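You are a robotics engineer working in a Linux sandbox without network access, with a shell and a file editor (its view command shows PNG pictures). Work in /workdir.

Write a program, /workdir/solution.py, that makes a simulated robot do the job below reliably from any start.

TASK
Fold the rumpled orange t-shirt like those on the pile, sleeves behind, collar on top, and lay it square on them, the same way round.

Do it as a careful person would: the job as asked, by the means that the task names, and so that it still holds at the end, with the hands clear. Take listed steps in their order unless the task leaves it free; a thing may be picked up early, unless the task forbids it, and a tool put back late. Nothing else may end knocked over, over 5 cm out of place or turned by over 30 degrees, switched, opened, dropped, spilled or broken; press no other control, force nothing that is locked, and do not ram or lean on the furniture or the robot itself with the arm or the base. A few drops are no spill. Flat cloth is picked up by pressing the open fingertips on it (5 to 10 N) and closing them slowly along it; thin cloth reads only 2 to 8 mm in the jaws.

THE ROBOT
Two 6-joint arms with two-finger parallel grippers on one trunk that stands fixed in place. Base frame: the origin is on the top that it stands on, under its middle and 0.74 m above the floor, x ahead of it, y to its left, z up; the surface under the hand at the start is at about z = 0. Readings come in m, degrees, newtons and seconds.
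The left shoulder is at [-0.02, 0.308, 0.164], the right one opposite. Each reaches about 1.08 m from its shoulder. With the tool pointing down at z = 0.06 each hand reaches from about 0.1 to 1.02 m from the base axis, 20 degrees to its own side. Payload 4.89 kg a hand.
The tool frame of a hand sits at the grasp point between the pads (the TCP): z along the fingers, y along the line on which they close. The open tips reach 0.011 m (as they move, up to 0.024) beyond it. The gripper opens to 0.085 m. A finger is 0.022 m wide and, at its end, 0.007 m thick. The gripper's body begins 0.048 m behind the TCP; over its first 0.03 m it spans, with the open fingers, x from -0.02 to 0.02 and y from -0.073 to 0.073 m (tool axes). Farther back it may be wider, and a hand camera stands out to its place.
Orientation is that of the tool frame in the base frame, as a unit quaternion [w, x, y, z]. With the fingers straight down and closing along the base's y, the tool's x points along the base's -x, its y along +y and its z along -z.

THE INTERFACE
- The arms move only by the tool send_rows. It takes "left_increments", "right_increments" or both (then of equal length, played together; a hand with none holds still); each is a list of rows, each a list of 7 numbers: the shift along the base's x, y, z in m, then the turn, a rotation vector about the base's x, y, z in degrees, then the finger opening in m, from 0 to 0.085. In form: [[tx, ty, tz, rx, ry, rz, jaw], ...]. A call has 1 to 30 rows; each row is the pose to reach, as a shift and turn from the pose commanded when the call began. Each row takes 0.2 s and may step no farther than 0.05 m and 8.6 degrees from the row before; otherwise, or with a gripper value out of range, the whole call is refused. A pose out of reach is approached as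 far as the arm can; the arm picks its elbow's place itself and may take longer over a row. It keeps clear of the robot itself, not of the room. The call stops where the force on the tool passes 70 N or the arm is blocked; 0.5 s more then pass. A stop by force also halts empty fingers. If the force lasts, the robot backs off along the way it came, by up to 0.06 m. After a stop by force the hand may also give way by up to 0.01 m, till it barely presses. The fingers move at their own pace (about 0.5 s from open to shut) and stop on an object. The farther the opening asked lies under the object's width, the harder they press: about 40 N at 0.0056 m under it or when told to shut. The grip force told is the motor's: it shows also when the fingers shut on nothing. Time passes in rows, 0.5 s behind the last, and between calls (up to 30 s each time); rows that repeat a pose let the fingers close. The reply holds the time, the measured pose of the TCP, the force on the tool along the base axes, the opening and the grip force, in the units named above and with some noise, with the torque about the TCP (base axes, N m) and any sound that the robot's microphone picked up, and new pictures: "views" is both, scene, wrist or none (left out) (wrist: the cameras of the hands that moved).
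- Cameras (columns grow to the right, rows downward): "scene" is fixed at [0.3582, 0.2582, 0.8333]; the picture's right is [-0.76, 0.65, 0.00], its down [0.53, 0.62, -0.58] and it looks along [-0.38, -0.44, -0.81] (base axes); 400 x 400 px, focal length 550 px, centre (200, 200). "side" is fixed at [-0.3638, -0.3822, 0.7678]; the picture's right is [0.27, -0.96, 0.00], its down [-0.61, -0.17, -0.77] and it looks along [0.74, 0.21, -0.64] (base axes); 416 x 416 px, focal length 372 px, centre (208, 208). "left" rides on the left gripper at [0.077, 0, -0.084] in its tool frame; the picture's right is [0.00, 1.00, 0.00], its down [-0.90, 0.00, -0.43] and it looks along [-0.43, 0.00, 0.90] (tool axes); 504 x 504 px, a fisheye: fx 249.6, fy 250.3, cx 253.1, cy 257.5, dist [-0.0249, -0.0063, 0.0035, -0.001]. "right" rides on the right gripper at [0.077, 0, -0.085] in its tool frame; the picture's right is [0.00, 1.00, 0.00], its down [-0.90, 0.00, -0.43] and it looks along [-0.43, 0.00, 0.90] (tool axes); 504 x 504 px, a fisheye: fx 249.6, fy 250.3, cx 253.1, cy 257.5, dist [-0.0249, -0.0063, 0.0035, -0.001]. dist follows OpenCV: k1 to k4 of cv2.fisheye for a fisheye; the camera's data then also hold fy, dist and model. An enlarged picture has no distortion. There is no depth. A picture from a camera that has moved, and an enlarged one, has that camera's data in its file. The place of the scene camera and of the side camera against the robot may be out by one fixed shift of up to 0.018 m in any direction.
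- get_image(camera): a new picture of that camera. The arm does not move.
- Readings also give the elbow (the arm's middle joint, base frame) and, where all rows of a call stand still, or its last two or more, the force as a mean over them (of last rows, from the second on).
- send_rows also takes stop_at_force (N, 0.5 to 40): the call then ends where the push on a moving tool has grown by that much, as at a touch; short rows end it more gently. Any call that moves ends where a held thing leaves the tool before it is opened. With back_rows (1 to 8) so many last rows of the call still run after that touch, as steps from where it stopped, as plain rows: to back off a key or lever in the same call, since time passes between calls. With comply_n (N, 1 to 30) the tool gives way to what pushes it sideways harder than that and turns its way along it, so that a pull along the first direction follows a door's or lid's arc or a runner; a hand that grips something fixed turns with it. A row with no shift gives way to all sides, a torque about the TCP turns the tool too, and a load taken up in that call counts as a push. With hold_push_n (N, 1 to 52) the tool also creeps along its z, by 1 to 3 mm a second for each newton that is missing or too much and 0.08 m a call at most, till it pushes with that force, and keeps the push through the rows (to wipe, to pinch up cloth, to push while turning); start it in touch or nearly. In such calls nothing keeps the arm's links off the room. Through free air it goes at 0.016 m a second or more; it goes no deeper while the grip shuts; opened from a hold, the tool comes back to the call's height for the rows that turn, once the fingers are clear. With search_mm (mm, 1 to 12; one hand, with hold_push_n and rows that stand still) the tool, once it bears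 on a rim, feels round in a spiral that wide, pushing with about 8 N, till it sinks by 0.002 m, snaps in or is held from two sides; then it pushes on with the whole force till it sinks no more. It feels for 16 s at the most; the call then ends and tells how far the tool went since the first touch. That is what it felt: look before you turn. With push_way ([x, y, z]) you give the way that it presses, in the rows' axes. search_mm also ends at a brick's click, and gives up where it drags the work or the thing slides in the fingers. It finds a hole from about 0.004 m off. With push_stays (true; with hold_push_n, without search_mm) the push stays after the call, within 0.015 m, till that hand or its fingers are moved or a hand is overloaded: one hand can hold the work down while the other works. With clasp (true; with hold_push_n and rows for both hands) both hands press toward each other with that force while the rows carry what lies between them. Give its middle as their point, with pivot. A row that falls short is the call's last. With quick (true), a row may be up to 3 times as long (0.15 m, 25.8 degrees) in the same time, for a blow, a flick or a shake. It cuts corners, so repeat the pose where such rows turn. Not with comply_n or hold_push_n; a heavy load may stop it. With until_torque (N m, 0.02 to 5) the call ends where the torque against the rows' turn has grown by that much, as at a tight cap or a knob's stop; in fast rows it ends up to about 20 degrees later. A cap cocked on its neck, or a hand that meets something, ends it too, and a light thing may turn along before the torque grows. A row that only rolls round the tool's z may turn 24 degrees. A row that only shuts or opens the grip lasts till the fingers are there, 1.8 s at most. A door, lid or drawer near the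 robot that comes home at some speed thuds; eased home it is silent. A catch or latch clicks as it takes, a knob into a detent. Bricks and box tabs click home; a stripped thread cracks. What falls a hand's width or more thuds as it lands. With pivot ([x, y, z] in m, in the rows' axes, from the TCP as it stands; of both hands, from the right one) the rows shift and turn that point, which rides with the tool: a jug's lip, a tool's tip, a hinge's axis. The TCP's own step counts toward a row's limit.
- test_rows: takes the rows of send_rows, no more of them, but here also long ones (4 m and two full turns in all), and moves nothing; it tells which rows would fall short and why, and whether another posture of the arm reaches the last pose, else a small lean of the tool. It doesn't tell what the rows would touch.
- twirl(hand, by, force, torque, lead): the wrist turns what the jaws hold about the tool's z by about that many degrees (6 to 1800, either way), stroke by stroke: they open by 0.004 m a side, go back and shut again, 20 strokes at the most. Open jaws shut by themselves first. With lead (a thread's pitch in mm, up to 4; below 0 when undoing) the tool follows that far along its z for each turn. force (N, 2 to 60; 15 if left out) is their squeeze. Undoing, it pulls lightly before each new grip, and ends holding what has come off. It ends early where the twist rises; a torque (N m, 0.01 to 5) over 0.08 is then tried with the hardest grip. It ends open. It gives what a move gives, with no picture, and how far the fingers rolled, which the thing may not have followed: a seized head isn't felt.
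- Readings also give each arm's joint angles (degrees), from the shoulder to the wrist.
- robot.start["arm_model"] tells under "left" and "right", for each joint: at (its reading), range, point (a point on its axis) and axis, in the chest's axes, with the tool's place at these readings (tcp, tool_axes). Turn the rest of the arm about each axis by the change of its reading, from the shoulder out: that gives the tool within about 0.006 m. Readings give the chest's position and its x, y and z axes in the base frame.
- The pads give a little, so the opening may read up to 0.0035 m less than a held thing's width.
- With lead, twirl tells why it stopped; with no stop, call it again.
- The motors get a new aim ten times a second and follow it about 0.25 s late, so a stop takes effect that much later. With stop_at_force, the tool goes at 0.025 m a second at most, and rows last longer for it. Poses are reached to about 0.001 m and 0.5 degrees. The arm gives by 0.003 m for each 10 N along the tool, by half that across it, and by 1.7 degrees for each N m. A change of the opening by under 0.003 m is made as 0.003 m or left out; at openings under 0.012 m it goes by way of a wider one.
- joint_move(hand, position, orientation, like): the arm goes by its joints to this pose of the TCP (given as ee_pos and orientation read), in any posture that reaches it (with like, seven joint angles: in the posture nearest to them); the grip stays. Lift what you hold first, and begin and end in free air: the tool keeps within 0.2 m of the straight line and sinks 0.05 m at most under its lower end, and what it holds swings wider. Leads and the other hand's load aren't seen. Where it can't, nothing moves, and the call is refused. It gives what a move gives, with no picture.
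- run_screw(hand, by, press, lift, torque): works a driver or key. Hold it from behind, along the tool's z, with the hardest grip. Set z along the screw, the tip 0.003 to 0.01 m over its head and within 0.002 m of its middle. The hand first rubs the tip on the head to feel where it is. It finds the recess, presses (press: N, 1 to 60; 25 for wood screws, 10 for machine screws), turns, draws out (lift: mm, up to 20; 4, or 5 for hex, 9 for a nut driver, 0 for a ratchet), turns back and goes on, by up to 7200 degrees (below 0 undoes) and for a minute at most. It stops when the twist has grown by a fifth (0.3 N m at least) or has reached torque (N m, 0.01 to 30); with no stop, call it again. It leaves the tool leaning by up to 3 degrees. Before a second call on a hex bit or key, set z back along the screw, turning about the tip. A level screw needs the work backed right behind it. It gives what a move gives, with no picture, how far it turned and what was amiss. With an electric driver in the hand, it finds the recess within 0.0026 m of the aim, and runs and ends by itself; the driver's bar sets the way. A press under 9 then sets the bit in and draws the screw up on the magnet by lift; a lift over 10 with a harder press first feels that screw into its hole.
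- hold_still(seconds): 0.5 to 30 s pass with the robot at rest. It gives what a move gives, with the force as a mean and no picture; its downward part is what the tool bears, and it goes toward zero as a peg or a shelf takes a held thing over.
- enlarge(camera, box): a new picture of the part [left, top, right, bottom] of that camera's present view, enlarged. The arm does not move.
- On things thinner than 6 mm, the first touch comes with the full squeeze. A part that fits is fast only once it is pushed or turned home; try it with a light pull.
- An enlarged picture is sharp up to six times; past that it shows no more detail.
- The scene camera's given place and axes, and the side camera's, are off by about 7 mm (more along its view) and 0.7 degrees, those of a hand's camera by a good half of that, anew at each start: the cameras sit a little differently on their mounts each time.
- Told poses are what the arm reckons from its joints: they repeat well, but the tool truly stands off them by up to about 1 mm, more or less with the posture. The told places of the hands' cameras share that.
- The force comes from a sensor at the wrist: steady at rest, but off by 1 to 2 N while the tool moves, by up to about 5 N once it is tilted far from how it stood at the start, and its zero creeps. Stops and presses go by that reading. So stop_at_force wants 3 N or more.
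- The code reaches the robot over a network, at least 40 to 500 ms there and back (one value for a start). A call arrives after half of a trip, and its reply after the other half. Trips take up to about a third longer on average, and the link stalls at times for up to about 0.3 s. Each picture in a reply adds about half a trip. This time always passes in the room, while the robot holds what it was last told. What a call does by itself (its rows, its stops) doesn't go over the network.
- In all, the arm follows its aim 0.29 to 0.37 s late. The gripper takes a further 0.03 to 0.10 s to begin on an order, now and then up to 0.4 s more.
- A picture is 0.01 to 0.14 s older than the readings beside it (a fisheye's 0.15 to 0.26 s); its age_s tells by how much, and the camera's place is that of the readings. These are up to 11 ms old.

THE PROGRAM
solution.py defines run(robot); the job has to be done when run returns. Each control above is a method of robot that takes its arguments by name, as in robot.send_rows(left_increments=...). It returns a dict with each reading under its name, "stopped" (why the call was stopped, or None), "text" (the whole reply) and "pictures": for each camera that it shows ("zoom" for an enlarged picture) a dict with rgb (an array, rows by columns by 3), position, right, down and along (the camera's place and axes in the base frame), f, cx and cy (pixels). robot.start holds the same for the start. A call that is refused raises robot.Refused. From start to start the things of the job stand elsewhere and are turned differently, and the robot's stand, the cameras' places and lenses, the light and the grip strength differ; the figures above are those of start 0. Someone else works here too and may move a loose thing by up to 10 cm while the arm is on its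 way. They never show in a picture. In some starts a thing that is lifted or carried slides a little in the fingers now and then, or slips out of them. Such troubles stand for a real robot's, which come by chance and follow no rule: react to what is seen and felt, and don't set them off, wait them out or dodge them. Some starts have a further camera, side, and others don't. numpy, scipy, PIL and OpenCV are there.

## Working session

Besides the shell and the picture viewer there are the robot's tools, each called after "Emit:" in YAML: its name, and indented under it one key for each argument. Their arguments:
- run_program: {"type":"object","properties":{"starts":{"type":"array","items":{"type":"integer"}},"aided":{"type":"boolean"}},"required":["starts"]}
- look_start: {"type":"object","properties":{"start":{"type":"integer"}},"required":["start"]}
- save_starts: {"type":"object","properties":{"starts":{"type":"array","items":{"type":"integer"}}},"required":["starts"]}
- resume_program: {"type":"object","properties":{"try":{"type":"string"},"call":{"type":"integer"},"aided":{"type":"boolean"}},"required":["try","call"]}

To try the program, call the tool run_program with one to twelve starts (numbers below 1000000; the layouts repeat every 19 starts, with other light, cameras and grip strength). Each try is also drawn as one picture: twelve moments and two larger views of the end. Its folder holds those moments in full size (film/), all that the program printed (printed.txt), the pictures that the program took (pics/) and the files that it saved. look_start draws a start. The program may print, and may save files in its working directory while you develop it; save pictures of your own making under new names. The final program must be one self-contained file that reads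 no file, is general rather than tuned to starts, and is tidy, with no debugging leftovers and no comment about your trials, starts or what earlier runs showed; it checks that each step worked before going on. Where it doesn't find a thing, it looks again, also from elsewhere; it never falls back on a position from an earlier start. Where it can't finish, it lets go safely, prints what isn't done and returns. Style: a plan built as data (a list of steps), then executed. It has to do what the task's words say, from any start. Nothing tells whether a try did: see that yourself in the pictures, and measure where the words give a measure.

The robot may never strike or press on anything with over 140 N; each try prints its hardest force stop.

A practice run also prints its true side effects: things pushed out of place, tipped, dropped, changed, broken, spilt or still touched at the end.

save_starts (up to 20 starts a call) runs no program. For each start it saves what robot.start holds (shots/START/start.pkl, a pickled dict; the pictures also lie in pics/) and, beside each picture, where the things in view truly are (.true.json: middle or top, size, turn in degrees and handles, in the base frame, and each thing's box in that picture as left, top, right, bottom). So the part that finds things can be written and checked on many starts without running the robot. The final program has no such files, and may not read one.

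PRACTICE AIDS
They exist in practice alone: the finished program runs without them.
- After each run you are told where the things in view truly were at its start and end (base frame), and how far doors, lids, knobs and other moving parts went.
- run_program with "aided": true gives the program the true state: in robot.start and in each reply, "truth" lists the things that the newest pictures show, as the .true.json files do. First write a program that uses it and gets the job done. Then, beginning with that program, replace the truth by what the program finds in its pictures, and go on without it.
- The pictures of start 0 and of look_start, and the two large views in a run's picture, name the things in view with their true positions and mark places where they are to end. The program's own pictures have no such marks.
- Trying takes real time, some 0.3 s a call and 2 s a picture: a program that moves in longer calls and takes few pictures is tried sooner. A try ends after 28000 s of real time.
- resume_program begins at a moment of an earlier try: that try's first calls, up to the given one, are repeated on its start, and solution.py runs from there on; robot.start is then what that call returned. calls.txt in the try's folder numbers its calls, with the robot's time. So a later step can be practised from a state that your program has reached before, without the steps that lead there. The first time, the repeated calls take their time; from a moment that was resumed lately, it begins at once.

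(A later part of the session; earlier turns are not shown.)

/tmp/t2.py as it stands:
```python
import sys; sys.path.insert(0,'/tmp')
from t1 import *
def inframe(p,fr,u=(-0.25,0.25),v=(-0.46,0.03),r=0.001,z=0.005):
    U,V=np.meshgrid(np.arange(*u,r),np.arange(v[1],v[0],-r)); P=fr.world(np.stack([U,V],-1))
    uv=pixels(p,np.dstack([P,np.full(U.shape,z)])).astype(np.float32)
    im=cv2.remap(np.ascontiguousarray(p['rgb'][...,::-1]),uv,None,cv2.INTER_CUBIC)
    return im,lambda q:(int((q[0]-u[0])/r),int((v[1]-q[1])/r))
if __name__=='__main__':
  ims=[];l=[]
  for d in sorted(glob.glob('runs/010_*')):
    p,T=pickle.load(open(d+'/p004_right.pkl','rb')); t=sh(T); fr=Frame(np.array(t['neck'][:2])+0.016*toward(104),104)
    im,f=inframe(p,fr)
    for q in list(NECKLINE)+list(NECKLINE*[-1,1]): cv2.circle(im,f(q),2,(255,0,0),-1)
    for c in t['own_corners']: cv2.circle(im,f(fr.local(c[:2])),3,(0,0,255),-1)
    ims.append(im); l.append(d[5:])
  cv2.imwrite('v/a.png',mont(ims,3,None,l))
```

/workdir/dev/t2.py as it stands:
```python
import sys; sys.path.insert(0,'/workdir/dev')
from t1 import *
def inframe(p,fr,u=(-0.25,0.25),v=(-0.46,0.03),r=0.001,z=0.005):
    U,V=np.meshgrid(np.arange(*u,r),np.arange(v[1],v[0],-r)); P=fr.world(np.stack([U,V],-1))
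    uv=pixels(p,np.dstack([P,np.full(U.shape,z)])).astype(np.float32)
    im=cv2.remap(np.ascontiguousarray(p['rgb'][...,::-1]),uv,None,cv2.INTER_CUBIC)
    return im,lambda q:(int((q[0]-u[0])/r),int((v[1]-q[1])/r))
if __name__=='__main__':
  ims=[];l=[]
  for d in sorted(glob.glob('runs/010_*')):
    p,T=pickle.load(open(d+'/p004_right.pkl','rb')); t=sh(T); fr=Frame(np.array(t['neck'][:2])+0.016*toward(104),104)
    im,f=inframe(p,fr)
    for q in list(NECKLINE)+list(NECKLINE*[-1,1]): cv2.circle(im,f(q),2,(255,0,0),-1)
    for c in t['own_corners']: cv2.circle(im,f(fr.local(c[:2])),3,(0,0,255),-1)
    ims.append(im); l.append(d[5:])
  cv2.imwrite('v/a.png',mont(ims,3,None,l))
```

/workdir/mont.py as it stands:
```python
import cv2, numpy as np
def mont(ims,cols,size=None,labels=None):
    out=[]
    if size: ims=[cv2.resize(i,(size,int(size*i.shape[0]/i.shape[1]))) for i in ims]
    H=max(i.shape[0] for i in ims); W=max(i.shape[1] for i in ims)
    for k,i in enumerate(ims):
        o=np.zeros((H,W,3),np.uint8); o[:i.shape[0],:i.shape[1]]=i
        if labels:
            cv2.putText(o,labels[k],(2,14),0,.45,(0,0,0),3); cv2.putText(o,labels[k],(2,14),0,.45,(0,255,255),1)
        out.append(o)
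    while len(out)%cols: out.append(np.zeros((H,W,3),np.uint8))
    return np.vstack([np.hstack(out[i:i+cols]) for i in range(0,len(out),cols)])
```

```bash
cd /workdir && cat src/e_job.py; cat dev/e10.py dev/tail.py mk.sh show.py
```

```text
# ---------------------------------------------------------------- the job

AXIS = 103.0                  # the heading from hem to neck at which both hands reach all of the spread shirt
LEVEL = np.zeros(2)
CAMERA_OFFSET = 0.077
BEND = 0.009                  # the cloth that a fold's rounding takes
PILE_MARGIN = 0.008           # the pile is met this far outside its top's outline


def by_hand(one, other):
    """Shares two pinches out between the hands."""
    left, right = sorted((one, other), key=lambda pinch: -pinch.spot @ toward(55))
    return {"left": left, "right": right}


def arc(start, end, rise, landing, lean, twist=0.0):
    """The ways that roll a pinched edge over from start to end, the fingers at last pointing back at the fold."""
    back = unit(start - end)
    return [Way(at(start + (end - start) * (1 - np.cos(t)) / 2, 0.01 + (landing - 0.01) * t / np.pi + rise * np.sin(t)),
                twist * t / np.pi, liked=tuple(back * lean * min(1, t / 2.5)), speed=0.16) for t in np.radians([40, 75, 110, 145, 180])]


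class Job:
    """What is known of the table, and the steps that work on it."""

    def __init__(self, robot):
        self.robot, self.arms = robot, Arms(robot)
        self.camera_shift = {hand: np.zeros(3) for hand in HANDS}
        self.pile = self.home = self.cloth = self.shirt = self.packet = self.neck_place = None

    # ---- looking

    def parked(self, hand):
        spot = (self.arms.room.wall - 0.26, 0.12, 0.3) if hand == "left" else (self.arms.room.wall - 0.22, -0.76, 0.22)
        return Way(np.array(spot), 0.0, LEVEL, WIDE_OPEN)

    def picture(self, hand):
        picture = self.robot.get_image(camera=hand)["pictures"][hand]
        return {**picture, "position": picture["position"] + self.arms.rotation(hand).apply(self.camera_shift[hand])}

    @staticmethod
    def above(spot, height=0.3, yaw=0.0):
        """The pose that puts a hand's camera over a spot."""
        return Way(at(spot + CAMERA_OFFSET * toward(yaw), height), yaw, None, WIDE_OPEN)

    def note_pile(self, pile):
        self.pile = pile
        self.arms.room.boxes["pile"] = (pile.origin, pile.turn - 90, np.array([*pile.size / 2 + PILE_MARGIN, PILE_HEIGHT]))

    def find_pile(self, spots):
        """Looks down on one spot after the other until the pile shows squarely under the camera."""
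        spots = list(spots)
        for _ in range(len(spots) + 3):
            if not spots:
                break
            spot = spots.pop(0)
            self.arms.travel({"right": self.above(spot, 0.28)})
            view = TopView(self.picture("right"), PILE_HEIGHT)
            for pile in filter(None, (patch.folded() for patch in view.patches() if patch.whole)):
                if self.packet is None or np.linalg.norm(pile.origin - self.packet.origin) > 0.1:
                    self.note_pile(pile)
                    if np.linalg.norm(pile.origin - spot) < 0.04:
                        return
                    spots.insert(0, pile.origin)
                    break
        raise Setback("the pile is not to be seen")

    def calibrate(self):
        """Sees the pile with the right camera turned two ways, and so finds how far it sits off its told place."""
        places, turns = [], []
        for yaw in (0.0, -160.0):
            self.arms.travel({"right": self.above(self.pile.origin, 0.36, yaw)})
            piles = [patch.folded() for patch in TopView(self.picture("right"), PILE_HEIGHT).patches()]
            places += [pile.origin for pile in piles if pile and np.linalg.norm(pile.origin - self.pile.origin) < 0.03]
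            turns.append(self.arms.rotation("right").as_matrix()[:2, :2])
        if len(places) == 2:
            self.camera_shift["right"][:2] += np.linalg.solve(turns[0] - turns[1], places[1] - places[0])

    def look(self, hand="right", spot=None):
        """Finds the shirt's outline from above; where it is cut off or missing, looks again from elsewhere."""
        wall = self.arms.room.wall
        spots = [np.array([wall - 0.3, -0.26]) if spot is None else spot, np.array([0.2, -0.12]), np.array([0.33, -0.5])]
        for _ in range(4):
            if not spots:
                break
            goals = {hand: self.above(spots.pop(0), 0.35)}
            other = HANDS[hand == "left"]
            if other not in self.arms.holding:
                goals[other] = self.parked(other)
            self.arms.travel(goals)
            patches = TopView(self.picture(hand), CLOTH_HEIGHT).patches(self.pile)
            if patches and (patches[0].whole or self.arms.holding):
                self.cloth = patches[0]
                return self.cloth
            if patches:
                spots.insert(0, patches[0].middle)
        raise Setback("the shirt is not to be seen")

    def survey(self):
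        views = [TopView(self.robot.start["pictures"][hand], 0) for hand in HANDS]
        walls = [wall for wall in (view.wall() for view in views) if wall is not None]
        room = self.arms.room
        room.wall = float(np.mean(walls)) + 0.003 if walls else 0.75
        self.arms.travel({"left": self.above((room.wall - 0.27, -0.04)), "right": self.above((0.14, -0.66), 0.28)})
        view = TopView(self.picture("left"), 0)
        for name, near, far, height in (("clutter", 0.39, 0.27, 0.08), ("tall clutter", 0.14, 0.0, 0.24)):
            edge = view.clear_until(room.wall - near, room.wall - max(far, 0.04))
            room.boxes[name] = (np.array([room.wall - (near + far) / 2, edge + 0.3]), 0, np.array([(near - far) / 2, 0.3, height]))
        self.neck_place = np.array([min(0.3, room.wall - 0.315), min(-0.02, room.boxes["clutter"][0][1] - 0.3 - 0.06)])
        self.find_pile(np.array([(0.14, -0.66), (0.35, -0.75), (0.35, -0.45)]))
        self.calibrate()

    # ---- spreading

    def shake_out(self):
        """Lifts the shirt by a corner, takes the corner that hangs lowest too, and lays it down stretched between both."""
        arms, wall = self.arms, self.arms.room.wall
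        cloth = self.look("left", np.array([0.22, -0.14]))
        tip, _, out = max(cloth.corners(), key=lambda c: np.linalg.norm(c[0] - cloth.middle) - c[1] / 2500 + 0.03 * toward(45) @ toward(c[2]))
        out = heading(toward(out) + unit(tip - cloth.middle))
        spot, across = tip - 0.038 * toward(out), out + 38
        landing, end = np.array([0.17, -0.11]), np.array([wall - 0.07, -0.37])
        drag = unit(end - landing)
        turn = nearest_turn(heading(drag) + 180 - across, 0)
        trail = [Way(at(spot, 0.18), 0), Way(at(landing - 0.02 * drag, 0.48), turn),
                 Way(at(landing + 0.03 * drag, 0.41), turn), Way(at(end, 0.05), turn)]
        arms.pinch({"left": Pinch(spot, across, slack=1, later=trail)})
        arms.carry({"left": trail})

        cloth = self.look("right", np.array([0.2, -0.24]))
        far = cloth.outline[np.linalg.norm(cloth.outline - end, axis=1).argmax()]
        spot = far + 0.004 * unit(end - far)
        held, line = np.array([wall - 0.05, -0.27]), toward(15)
        raised = [Way(at(spot, 0.13), 0), Way(at(held - 0.4 * line, 0.36), 30, np.array([-26.0, 0]))]
        later = [Way(at(held - 0.43 * line, 0.33), 30), Way(at((wall - 0.52, -0.1), 0.02), 30)]
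        arms.pinch({"right": Pinch(spot, heading(drag) + 127, later=raised + later)})
        arms.carry({"left": [Way(at(end, 0.13), turn), Way(at(held, 0.36), turn + 25)], "right": raised})
        pose = arms.pose("right")
        arms.play({"right": np.array([[*pose.tip - at(0.045 * line, 0), pose.yaw, *pose.lean, 0]])}, stop_at_force=3)
        span = np.linalg.norm(arms.tip("left") - arms.tip("right")) - 0.008
        frame = Frame(np.array([wall - 0.32, min(-0.045, self.neck_place[1] - 0.01)]), AXIS)
        ends = {"left": (held, frame.world((span / 2, 0))), "right": (held - span * line, frame.world((-span / 2, 0)))}
        arms.carry({hand: [Way(at(a + 0.1 * (b - a), 0.29)), Way(at(b, 0.12)), Way(at(b, 0.015))] for hand, (a, b) in ends.items()})
        arms.let_go()

    def hem_shows(self):
        return self.cloth.hem() is not None

    def spread(self):
        """Lifts the shirt clear by its hem and lays it out at full length, its neck first."""
        hem = self.cloth.hem(AXIS)
        goal, turn = Frame(self.neck_place, AXIS), nearest_turn(AXIS - hem.turn, 0)
        pinches = []
        for side in (-1, 1):
            spot = hem.world((side * (hem.size[0] / 2 - 0.015), 0.008))
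            u = side * min(0.134, hem.size[0] / 2 - 0.018)
            top = goal.world((u, -0.015))
            pinches.append(Pinch(spot, hem.turn - 90, slack=45, later=[
                Way(at(spot + (top - spot) / 4, 0.2), 0), Way(at(top, 0.45), turn),
                Way(at(goal.world((u, -0.035)), 0.42), turn, speed=0.1), Way(at(goal.world((u, -0.385)), 0.05), turn),
                Way(at(goal.world((u, -0.425)), 0.012), turn, speed=0.15)]))
        self.fold(by_hand(*pinches))

    def fold(self, pinches, opening=PINCH_OPENING, sweep=(0.0, 0.0)):
        self.arms.pinch(pinches)
        self.arms.carry({hand: pinch.later for hand, pinch in pinches.items()})
        self.arms.let_go(opening, sweep)

    def measure(self, turn):
        """Finds the neck, and the hem's distance from it along the heading."""
        neck, misfit = self.cloth.neck(Frame(self.cloth.middle, turn))
        frame = Frame(neck, turn)
        self.shirt = Slab(neck, turn, np.array([2 * HALF_BODY, -self.cloth.reach(frame, 1, -1, -0.06, 0.06)]))
        return misfit < 0.002 and self.shirt.size[1] > SHIRT_LENGTH - 0.02

    def sides(self, low=-0.39, high=-0.24):
        return np.array([self.cloth.reach(self.shirt, 0, side, low, high) for side in (-1, 1)])

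    def lies_flat(self):
        hem = self.cloth.hem(AXIS)
        if hem is None or self.cloth.face_up or not self.measure(hem.turn):
            return False
        self.measure(self.shirt.turn + np.degrees(self.sides().mean() / 0.315))
        return np.ptp(self.sides()) > 2 * HALF_BODY - 0.04

    # ---- folding

    def fold_side(self, side):
        """Folds one side in, with its sleeve, to the width of the shirts on the pile."""
        shirt, cloth, line = self.shirt, self.cloth, self.pile.size[0] / 2 + 0.003
        corner = np.array([cloth.reach(shirt, 0, side, 0.015 - shirt.size[1], 0.05 - shirt.size[1]),
                           cloth.reach(shirt, 1, -1, *sorted((side * 0.09, side * 0.13))) + 0.016])
        pinches = []
        for (u, v), landing in ((corner, 0.017), (cloth.outermost(shirt, side, -0.2, -0.05), 0.024)):
            flap = side * u - 0.023 - line
            start = side * u - 0.008
            spot, end = shirt.world((side * start, v)), shirt.world((side * (line - flap + BEND), v))
            pinches.append(Pinch(spot, shirt.turn - 90, slack=20, opening=0.03,
                                 later=arc(spot, end, min(0.06, 0.55 * flap), landing, 48)))
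        self.fold(by_hand(*pinches), 0.03, -side * 0.03 * shirt.axes[0])

    def sides_folded(self, *sides):
        if not self.measure(self.shirt.turn):
            return False
        reaches = [side * self.cloth.reach(self.shirt, 0, side, v, v + 0.03) for side in sides for v in np.arange(-0.4, -0.06, 0.03)]
        print("   reaches", np.round(reaches, 3).tolist(), "length %.3f" % self.shirt.size[1])  # DEV
        return max(reaches) < self.pile.size[0] / 2 + 0.04

    def fold_up(self):
        """Folds the hem up to the shoulders."""
        self.measure(self.shirt.turn + np.degrees(self.sides(-0.41, -0.3).mean() / 0.355))
        shirt, line = self.shirt, -self.pile.size[1] - 0.015
        pinches = []
        for side, edge in zip((-1, 1), self.sides(-0.41, -0.37)):
            hem = self.cloth.reach(shirt, 1, -1, edge - side * 0.02 - 0.012, edge - side * 0.02 + 0.012)
            flap = line - hem - 0.028
            spot = shirt.world((edge - side * 0.013, hem + 0.014))
            end = shirt.world((edge - side * 0.016, line + flap - 1.5 * BEND))
            pinches.append(Pinch(spot, shirt.turn + side * 38, slack=4, height=0.007, opening=0.036,
                                 later=arc(spot, end, 0.07, 0.028, 35, twist=-side * 70)))
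        self.fold(by_hand(*pinches), 0.036, 0.025 * shirt.axes[1])

    def is_packet(self):
        self.packet, fill = self.cloth.slab(self.shirt.turn)
        print("   packet", self.packet, fill)  # DEV
        return fill > 0.8 and np.abs(self.packet.size - self.pile.size).max() < 0.045

    # ---- stacking

    def push(self, shift):
        """Slides the pile straight, by its lowest shirt, pushing on the side that faces away from the shift."""
        if np.linalg.norm(shift) < 0.008:
            return
        pile = self.pile
        facing = nearest_turn(pile.turn, heading(shift), 90)
        depth = np.abs(pile.axes @ toward(facing)) @ pile.size / 2 + PILE_MARGIN
        del self.arms.room.boxes["pile"]
        try:
            self.arms.slide("right", pile.origin - shift * depth / (shift @ toward(facing)), facing, shift)
        finally:
            self.note_pile(replace(pile, origin=pile.origin + shift))

    def fetch_pile(self):
        """Slides the pile out to where both hands reach it: ahead along its length, then to the left."""
        self.arms.travel({"left": self.parked("left")})
        self.find_pile([self.pile.origin])
        self.home = self.home or self.pile
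        goal = np.array([min(0.36, self.arms.room.wall - 0.265), -0.47])
        self.push(toward(self.pile.turn) * (goal - self.pile.origin)[0] / toward(self.pile.turn)[0])
        self.push(goal - self.pile.origin)
        self.find_pile([self.pile.origin])

    def stack(self):
        """Takes the packet by both shoulders through all its layers and lays it over the pile from its fold on."""
        arms, packet, pile = self.arms, self.packet, self.pile
        top = packet.size[1] / 2
        length, turn = packet.size[1] - 0.025, nearest_turn(pile.turn + 180 - packet.turn, 0)
        pinches = []
        for side in (-1, 1):
            u = side * (packet.size[0] / 2 - 0.02)
            v = self.cloth.reach(packet, 1, 1, u - 0.01, u + 0.01) - 0.016
            lift = [Way(at(packet.world((u, v - length * share)), z), 0) for share, z in ((0.2, 0.09), (0.6, 0.17), (0.95, length + 0.03))]
            goal = v - 0.008
            lay = [Way(at(pile.world((-u, -top + 0.005)), PILE_HEIGHT + length + 0.035), turn)]
            lay += [Way(at(pile.world((-u, -top + (goal + top) * share)), PILE_HEIGHT + z), turn, speed=0.1)
                    for share, z in ((0.03, length + 0.005), (0.3, 0.86 * length), (0.7, 0.5 * length), (0.93, 0.06), (1, 0.026))]
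            pinches.append(Pinch(packet.world((u, v)), packet.turn, slack=10, height=0.012, opening=0.05,
                                 later=lift + [Way(lift[-1].tip + (PILE_HEIGHT + 0.005) * UP, 0)] + lay))
        self.fold(by_hand(*pinches), 0.04, 0.02 * pile.axes[1])

    def return_pile(self):
        """Slides the pile back to where it stood."""
        self.arms.travel({"left": self.parked("left"), "right": self.above(self.pile.origin, 0.28)})
        self.picture("right")
        self.push(np.array([0, self.home.local(self.pile.origin)[0] / toward(self.home.turn)[0]]))
        self.push(self.home.origin - self.pile.origin)
        self.arms.travel({"right": self.above(self.pile.origin, 0.28)})
        self.picture("right")

def trial(robot,fake=False):
    j=Job(robot); j.survey(); print(j.arms.room,j.pile)
    j.shake_out(); j.look(); print('hem',j.hem_shows())
    j.spread(); j.look(); print('flat',j.lies_flat(),j.shirt,j.sides()); robot.mark(j,'flat')
    j.fold_side(1); j.look(); print('far',j.sides_folded(1)); robot.mark(j,'far')
    j.fold_side(-1); j.look(); print('near',j.sides_folded(-1,1)); robot.mark(j,'near')
    j.fold_up(); j.look(spot=j.shirt.world((0,-0.11))); print('packet',j.is_packet()); robot.mark(j,'packet')
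    j.fetch_pile(); print(j.home,j.pile); robot.mark(j,'fetched')
    j.stack(); j.return_pile()

# ================= development only
import sys, builtins, pickle, re, time, traceback
def print(*a):
    with open("log.txt","a") as f: builtins.print(*a,file=f)
class Spy:
    def __init__(s,r): s.r=r; s.start=r.start; s.Refused=r.Refused; s.n=0; s.k=0; s.truth=r.start.get('truth'); s.cpu=time.process_time()
    def __getattr__(s,name):
        f=getattr(s.r,name)
        def call(**kw):
            t0=time.time(); cpu=time.process_time()-s.cpu; rep=f(**kw); s.k+=1
            if rep.get('truth'): s.truth=rep['truth']
            if 'left_ee_pos' in rep and name!='get_image':
                n=max([len(v) for k,v in kw.items() if 'incr' in k] or [0])
                print(f"#{s.k} t={rep['t']:.1f} real={time.time()-t0:.0f} cpu={cpu:.1f} n={n}",*[f"{h[0].upper()} {np.round(rep[h+'_ee_pos'],3).tolist()} F{rep[h+'_ft_force']} w{rep[h+'_width']} g{rep[h+'_finger_force']}" for h in HANDS if h+'_increments' in kw or n==0],(rep['stopped'] or '')[:70])
                for l in rep['text'].split('\n'):
                    if not re.match(r't:|(left|right)_|chest|(left |right )?joints allow|stopped in row . .(left|right) hand.: the force on the tool ch',l): print('   !',l[:200])
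            for c,p in (rep.get('pictures') or {}).items():
                s.n+=1; pickle.dump((p,rep.get('truth')),open(f'p{s.n:03d}_{c}.pkl','wb')); print(f'#{s.k} pic',s.n,c,*[(t['centre'],t.get('yaw')) for t in rep.get('truth') or [] if 'folded' in t['name'] and abs(p['position'][2]-0.387)<0.02])
            s.cpu=time.process_time()
            return rep
        return call
    def mark(s,j,name): print('MARK',name,'call',s.k)
    def shirt(s):
        return {k:np.array(v) for t in s.truth if t['name']=='orange t-shirt' for k,v in t.items()}
_plan=Arms.plan
def _spyplan(s,*a,**k):
    r=_plan(s,*a,**k)
    if r[1]<-0.002 and sys._getframe(1).f_code.co_name=='move':
        for h,ns in r[0].items():
            o=HANDS[h=='left']; on=r[0].get(o) or [s.pose(o)]*len(ns); f=lambda n:(np.array([q.tip for q in n]),np.array([q.yaw for q in n]),np.array([q.lean for q in n]))
            m=s.room.clearance(h,*f(ns),arm_shape(o,*f(on))[0]); k=m.argmin(); M=np.array(s.room.margins)[:,k]
            if m[k]<-0.002: print('   clearance %.3f'%m[k],[f.name for f in traceback.extract_stack()[-6:-2] if f.name not in ('trial','fold','run','<module>')],h,f'node {k}/{len(ns)-1}',(['joint','own','mast','other','wall','table']+list(s.room.boxes))[M.argmin()],ns[k].tip.round(2),int(ns[k].yaw),ns[k].lean.round())
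    return r
Arms.plan=_spyplan
def run(robot):
    try: trial(Spy(robot))
    except Exception: print(traceback.format_exc())
#!/bin/bash
# usage: mk.sh exp  -> solution.py from src + dev/exp.py + dev/tail.py
cd /workdir; cat src/[a-y]_*.py dev/$1.py dev/tail.py > solution.py
"""show.py RUN [starts]: the pictures after the survey, each centred on the shirt; -> v/a.png"""
import sys; sys.path.insert(0,'/workdir/dev')
from t1 import *
from t2 import inframe
run=sys.argv[1]; lo,hi=(int(a) for a in sys.argv[2].split(':')); rows=[]; R=float(sys.argv[3]) if len(sys.argv)>3 else 0.0024
only=sys.argv[4].split(',') if len(sys.argv)>4 else None
for d in sorted(sum((glob.glob(f'runs/{r}_*') for r in run.split(',')),[])):
    if only and d.split('start')[1] not in only: continue
    fs=[f for f in sorted(glob.glob(d+'/p*.pkl'))]
    import re
    L=open(d+'/log.txt').read(); m=re.search(r'SURVEYED (\d+)',L); n0=int(m.group(1)) if m else [k for k,f in enumerate(fs) if 'left' in f][1]
    row=[]
    for f in fs[n0:][lo:hi]:
        p,T=pickle.load(open(f,'rb')); P=TopView(p,0.005).patches(); high=p['position'][2]<0.41
        c=min((q.middle for q in P),key=lambda m:np.linalg.norm(m-p['position'][:2])) if P else np.array(p['position'][:2])
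        if high: c=np.array(p['position'][:2])
        k=0.65 if high else 1
        im,_=inframe(p,Frame(c,103 if not high else 0),(-0.25*k,0.25*k),(-0.27*k,0.27*k),R*k,0.07 if high else 0.005); row.append((im,d.split('start')[1]+' '+os.path.basename(f)[1:4]))
    rows.append(row)
n=max(map(len,rows)); ims=[];l=[]
for r in rows:
    r=r+[(np.zeros((9,9,3),np.uint8),'')]*(n-len(r)); ims+=[a for a,b in r]; l+=[b for a,b in r]
cv2.imwrite('v/a.png',mont(ims,n if n>2 else 3*n,None,l))
```

```bash
cd /workdir && ls runs/ | tail -12; ls runs/013_start38; cat runs/013_start38/log.txt | cut -c1-230 | tail -50; cat dev/t1.py dev/t2.py
```

```text
012_start29
012_start30
012_start31
012_start33
012_start34
012_start36
013_start38
013_start41
013_start47
013_start49
013_start51
013_start54
calls.txt
film
film.png
log.txt
p001_left.pkl
p002_right.pkl
p003_right.pkl
p004_right.pkl
p005_left.pkl
p006_right.pkl
p007_right.pkl
p008_right.pkl
p009_right.pkl
p010_right.pkl
p011_right.pkl
p012_right.pkl
p013_right.pkl
p014_right.pkl
p015_right.pkl
pics
printed.txt
solution.py
far True
MARK far call 42
#43 t=95.7 real=8 cpu=0.4 n=17 L [0.123, -0.167, 0.029] F[0.4, 0.6, 2.6] w0.03 g0.2 R [0.246, -0.48, 0.028] F[0.1, 0.9, 0.9] w0.03 g0.0 
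#44 t=97.0 real=11 cpu=0.0 n=3 L [0.122, -0.167, 0.029] F[-0.1, 0.5, 4.8] w0.0304 g0.5 R [0.246, -0.48, 0.027] F[-1.2, 1.1, 6.6] w0.03 g0.2 
#45 t=98.1 real=9 cpu=0.0 n=1 L [0.123, -0.168, 0.03] F[1.8, -0.5, 6.2] w0.0041 g41.9 R [0.247, -0.48, 0.027] F[0.7, 1.7, 9.1] w0.0024 g42.2 
#46 t=100.5 real=38 cpu=0.0 n=8 L [0.288, -0.132, 0.038] F[3.7, -2.8, -0.7] w0.0036 g41.7 R [0.334, -0.446, 0.032] F[-0.6, 2.6, 0.9] w0.0024 g41.6 
#47 t=102.0 real=19 cpu=0.0 n=1 L [0.287, -0.132, 0.039] F[4.2, -2.4, -1.4] w0.0295 g0.1 R [0.334, -0.446, 0.033] F[-0.6, 2.6, 2.4] w0.0308 g0.1 
#48 t=103.4 real=12 cpu=0.0 n=3 L [0.313, -0.124, 0.111] F[3.8, -1.9, -1.4] w0.0295 g0.1 R [0.36, -0.438, 0.104] F[0.1, 1.7, -0.7] w0.0304 g0.0 
#49 t=107.2 real=4 cpu=0.1 n=15 L [0.341, 0.12, 0.322] F[0.2, 0.1, -0.5] w0.0853 g0.1 R [0.378, -0.26, 0.372] F[0.8, -0.2, -1.0] w0.0853 g0.1 
#50 pic 10 right
   reaches [0.085, 0.087, 0.087, 0.087, 0.086, 0.085, 0.084, 0.083, 0.084, 0.085, 0.083, 0.08, 0.096, 0.098, 0.1, 0.101, 0.102, 0.102, 0.102, 0.101, 0.1, 0.103, 0.107, 0.105] length 0.435
near True
MARK near call 50
#51 t=112.5 real=8 cpu=0.5 n=20 L [0.458, -0.416, 0.034] F[0.9, -0.9, 0.2] w0.0356 g0.1 R [0.31, -0.46, 0.033] F[0.6, 0.4, -0.8] w0.0364 g0.0 
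#52 t=113.9 real=9 cpu=0.0 n=3 L [0.459, -0.417, 0.028] F[1.1, -0.4, 3.8] w0.036 g0.2 R [0.311, -0.46, 0.028] F[-0.4, 0.4, 1.3] w0.0364 g0.4 
#53 t=115.4 real=13 cpu=0.0 n=1 L [0.459, -0.417, 0.029] F[-0.2, 0.0, 3.8] w0.0028 g41.8 R [0.311, -0.46, 0.029] F[0.3, 1.2, 2.2] w0.0036 g42.1 
   clearance -0.002 ['fold_up', 'carry'] left node 0/8 wall [ 0.46 -0.42  0.01] -126 [-5. -6.]
#54 t=119.1 real=40 cpu=0.1 n=15 L [0.349, -0.047, 0.045] F[1.3, -0.6, -0.3] w0.0024 g42.0 R [0.204, -0.094, 0.047] F[1.7, 0.2, 0.0] w0.0032 g42.1 
#55 t=120.2 real=11 cpu=0.0 n=1 L [0.349, -0.048, 0.045] F[1.1, 0.2, -1.0] w0.0364 g0.1 R [0.205, -0.094, 0.048] F[1.1, 0.0, 0.3] w0.0364 g0.1 
#56 t=121.6 real=9 cpu=0.0 n=3 L [0.345, -0.026, 0.116] F[1.7, -0.8, -0.6] w0.0364 g0.1 R [0.198, -0.071, 0.119] F[1.2, 0.9, -0.7] w0.0364 g0.1 
#57 t=127.8 real=6 cpu=0.1 n=27 L [0.341, 0.119, 0.323] F[0.6, -0.1, -0.8] w0.084 g0.0 R [0.373, -0.138, 0.371] F[0.6, -0.3, -0.6] w0.0848 g0.1 
#58 pic 11 right
   packet Slab(origin=array([ 0.30267758, -0.14721724]), turn=np.float64(103.6181715538233), size=array([0.20318216, 0.22349899])) 0.9531609559285471
packet True
MARK packet call 58
#59 t=128.9 real=1 cpu=0.1 n=1 L [0.341, 0.12, 0.323] F[0.9, -0.3, -0.3] w0.084 g0.1 
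#60 t=132.2 real=4 cpu=0.0 n=13 R [0.198, -0.682, 0.303] F[1.2, 0.7, 0.1] w0.0848 g0.0 
#61 pic 12 right ([0.121, -0.683, 0.052], -106.0) ([0.13, -0.691, 0.031], -105.0) ([0.125, -0.683, 0.01], -107.0)
#62 t=138.2 real=11 cpu=0.2 n=25 R [0.188, -0.706, 0.136] F[1.6, -0.5, -0.2] w0.0547 g0.1 
#63 t=145.0 real=12 cpu=0.0 n=30 R [0.331, -0.592, 0.025] F[0.5, -0.8, -0.2] w0.0547 g0.0 
#64 t=146.5 real=2 cpu=0.0 n=4 R [0.324, -0.611, 0.138] F[0.6, 0.3, -0.3] w0.0547 g0.0 
#65 t=149.6 real=4 cpu=0.0 n=11 R [0.413, -0.469, 0.302] F[0.3, 0.4, -1.0] w0.0853 g0.0 
#66 pic 13 right ([0.365, -0.494, 0.052], -106.0) ([0.37, -0.501, 0.031], -104.0) ([0.354, -0.492, 0.01], -105.0)
Slab(origin=array([ 0.11796903, -0.68395231]), turn=np.float64(-16.0), size=array([0.17591027, 0.20928409])) Slab(origin=array([ 0.35895255, -0.4903231 ]), turn=np.float64(-15.0), size=array([0.17608892, 0.21216608]))
MARK fetched call 66
#67 t=155.9 real=10 cpu=0.4 n=25 L [0.367, -0.052, 0.038] F[1.1, -0.7, 0.0] w0.05 g0.5 R [0.201, -0.089, 0.039] F[0.3, -0.7, 0.0] w0.05 g0.0 
#68 t=157.2 real=10 cpu=0.0 n=3 L [0.367, -0.052, 0.032] F[1.4, -0.7, 0.5] w0.05 g0.3 R [0.201, -0.089, 0.033] F[1.0, -0.2, 1.1] w0.05 g0.3 
#69 t=158.9 real=14 cpu=0.0 n=1 L [0.367, -0.052, 0.033] F[0.9, -0.6, 1.5] w0.0032 g42.1 R [0.201, -0.089, 0.034] F[0.9, -0.6, 2.0] w0.0041 g42.4 
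#70 t=165.7 real=57 cpu=0.1 n=30 L [0.43, -0.423, 0.146] F[-0.9, 0.0, -0.6] w0.0028 g41.8 R [0.394, -0.585, 0.146] F[0.1, 0.7, -0.6] w0.0041 g41.6 
#71 t=166.8 real=15 cpu=0.0 n=2 L [0.443, -0.426, 0.11] F[0.1, 0.3, 0.4] w0.0028 g42.2 R [0.409, -0.588, 0.11] F[-0.2, 0.6, -0.1] w0.0041 g41.3 
#72 t=167.9 real=12 cpu=0.0 n=1 L [0.443, -0.426, 0.11] F[0.1, 0.5, 0.5] w0.04 g0.2 R [0.409, -0.588, 0.11] F[0.1, 0.9, -0.5] w0.04 g0.0 
#73 t=169.3 real=14 cpu=0.0 n=3 L [0.464, -0.429, 0.18] F[0.3, 0.1, -0.3] w0.04 g0.0 R [0.428, -0.593, 0.181] F[0.4, 0.2, -0.9] w0.04 g0.0 
#74 t=173.9 real=15 cpu=0.1 n=15 L [0.341, 0.12, 0.322] F[0.2, -0.3, -0.6] w0.0853 g0.0 R [0.436, -0.491, 0.302] F[0.5, 0.1, -0.5] w0.0853 g0.1 
#75 pic 14 right ([0.365, -0.494, 0.052], -106.0) ([0.37, -0.501, 0.031], -104.0) ([0.354, -0.492, 0.01], -105.0)
#76 t=180.9 real=54 cpu=0.0 n=30 R [0.369, -0.613, 0.093] F[1.1, 0.8, -0.7] w0.0552 g0.1 
#77 t=181.8 real=6 cpu=0.0 n=1 R [0.37, -0.613, 0.138] F[0.3, 0.6, -0.9] w0.0552 g0.1 
#78 t=188.6 real=38 cpu=0.1 n=30 R [0.252, -0.727, 0.032] F[-0.2, 0.3, -0.5] w0.0552 g0.1 
#79 t=189.9 real=5 cpu=0.0 n=3 R [0.265, -0.731, 0.136] F[-0.1, 0.8, -0.9] w0.0552 g0.1 
#80 t=191.7 real=2 cpu=0.0 n=5 R [0.194, -0.683, 0.302] F[0.7, 0.6, -1.1] w0.0853 g0.2 
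#81 pic 15 right ([0.131, -0.67, 0.052], -110.0) ([0.136, -0.675, 0.031], -109.0) ([0.14, -0.672, 0.01], -110.0)
import sys,glob,os,time,pickle,json; sys.path[:0]=['/workdir/dev','/workdir']
from mont import mont
exec(''.join(open(f).read() for f in sorted(glob.glob('/workdir/src/[a-d]_*.py'))))
np.set_printoptions(precision=3,suppress=True)
def sh(T): return [t for t in T if t['name']=='orange t-shirt'][0]
def draw(view,patch=None,pts=(),box=(-0.02,0.68,-0.62,0.1),k=1.0):
    im=view.rgb[...,::-1].clip(0,255).astype(np.uint8).copy()
    f=lambda p:tuple(int(v) for v in (((np.asarray(p)-GRID[0,0])/CELL+0.5)*k)[::-1])
    im=cv2.resize(im,None,fx=k,fy=k)
    if patch is not None:
        for p in patch.outline[::3]: im[f(p)[::-1]]=(255,255,255)
    for p in pts: cv2.circle(im,f(p),2,(255,0,0),-1)
    a,b=f([box[0],box[2]]),f([box[1],box[3]]); return im[a[1]:b[1],a[0]:b[0]]
if __name__=='__main__':
  for n in range(19):
    s=pickle.load(open(f'shots/{n}/start.pkl','rb')); t=time.time()
    vr,vl=TopView(s['pictures']['right'],0),TopView(s['pictures']['left'],0); W=vr.wall()
    print(n,'wall %.3f %.3f'%(W,vl.wall()),'clear %.3f %.3f'%(vl.clear_until(W-0.38,W-0.22),vl.clear_until(W-0.2,W-0.04)),'t %.1f'%(time.time()-t))
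  ims=[];l=[]
  for d in sorted(glob.glob('runs/01[01]_*')):
    p,T=pickle.load(open(d+'/p001_right.pkl','rb')); t=max([t for t in T if 'folded' in t['name']],key=lambda t:t['centre'][2])
    v=TopView(p,PILE_HEIGHT); F=[q.folded() for q in v.patches()]; pile=[f for f in F if f][0]
    print(d,len(F),pile.origin-t['centre'][:2],'%.1f'%(pile.turn-t['yaw']-90),pile.size,'wall %.3f'%TopView(p,0).wall())
    for k in (3,4):
        f=d+'/p00%d_right.pkl'%k
        if not os.path.exists(f): continue
        p,T=pickle.load(open(f,'rb')); t=sh(T); v=TopView(p,CLOTH_HEIGHT); q=v.patches(pile)[0]; h=q.hem(105 if '010' in d or k==3 else -66); pts=[]
        if h:
            pts=list(h.world([(-h.size[0]/2,0),(h.size[0]/2,0)])); C=np.array(t['own_corners'])[:2,:2]
            print('   hem',k,'%.3f %.0f'%(h.size[0],h.turn),[h.local(c) for c in C],q.whole,q.face_up,'area %.3f'%q.area)
            if k==4:
                g=Slab(h.world([0,h.local(q.outline)[:,1].max()]),h.turn,np.array([0.32,h.local(q.outline)[:,1].max()])); s,m=q.shirt(g)
                print('   shirt %.1f %.3f mis %.4f'%(s.turn,s.size[1],m),s.local(t['neck'][:2]),s.local(C).ravel()); pts+=list(s.world(NECKLINE))+list(s.world(NECKLINE*[-1,1]))+[s.world([0,-s.size[1]])]
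        ims.append(draw(v,q,pts)); l.append(d[5:]+' %d'%k)
  cv2.imwrite('v/a.png',mont(ims,6,280,l))
import sys; sys.path.insert(0,'/workdir/dev')
from t1 import *
def inframe(p,fr,u=(-0.25,0.25),v=(-0.46,0.03),r=0.001,z=0.005):
    U,V=np.meshgrid(np.arange(*u,r),np.arange(v[1],v[0],-r)); P=fr.world(np.stack([U,V],-1))
    uv=pixels(p,np.dstack([P,np.full(U.shape,z)])).astype(np.float32)
    im=cv2.remap(np.ascontiguousarray(p['rgb'][...,::-1]),uv,None,cv2.INTER_CUBIC)
    return im,lambda q:(int((q[0]-u[0])/r),int((v[1]-q[1])/r))
if __name__=='__main__':
  ims=[];l=[]
  for d in sorted(glob.glob('runs/010_*')):
    p,T=pickle.load(open(d+'/p004_right.pkl','rb')); t=sh(T); fr=Frame(np.array(t['neck'][:2])+0.016*toward(104),104)
    im,f=inframe(p,fr)
    for q in list(NECKLINE)+list(NECKLINE*[-1,1]): cv2.circle(im,f(q),2,(255,0,0),-1)
    for c in t['own_corners']: cv2.circle(im,f(fr.local(c[:2])),3,(0,0,255),-1)
    ims.append(im); l.append(d[5:])
  cv2.imwrite('v/a.png',mont(ims,3,None,l))
```

```bash
cd /workdir && python3 show.py 013 3:11 0.0022 38,41,51 && echo ok
```

```text
ok
```

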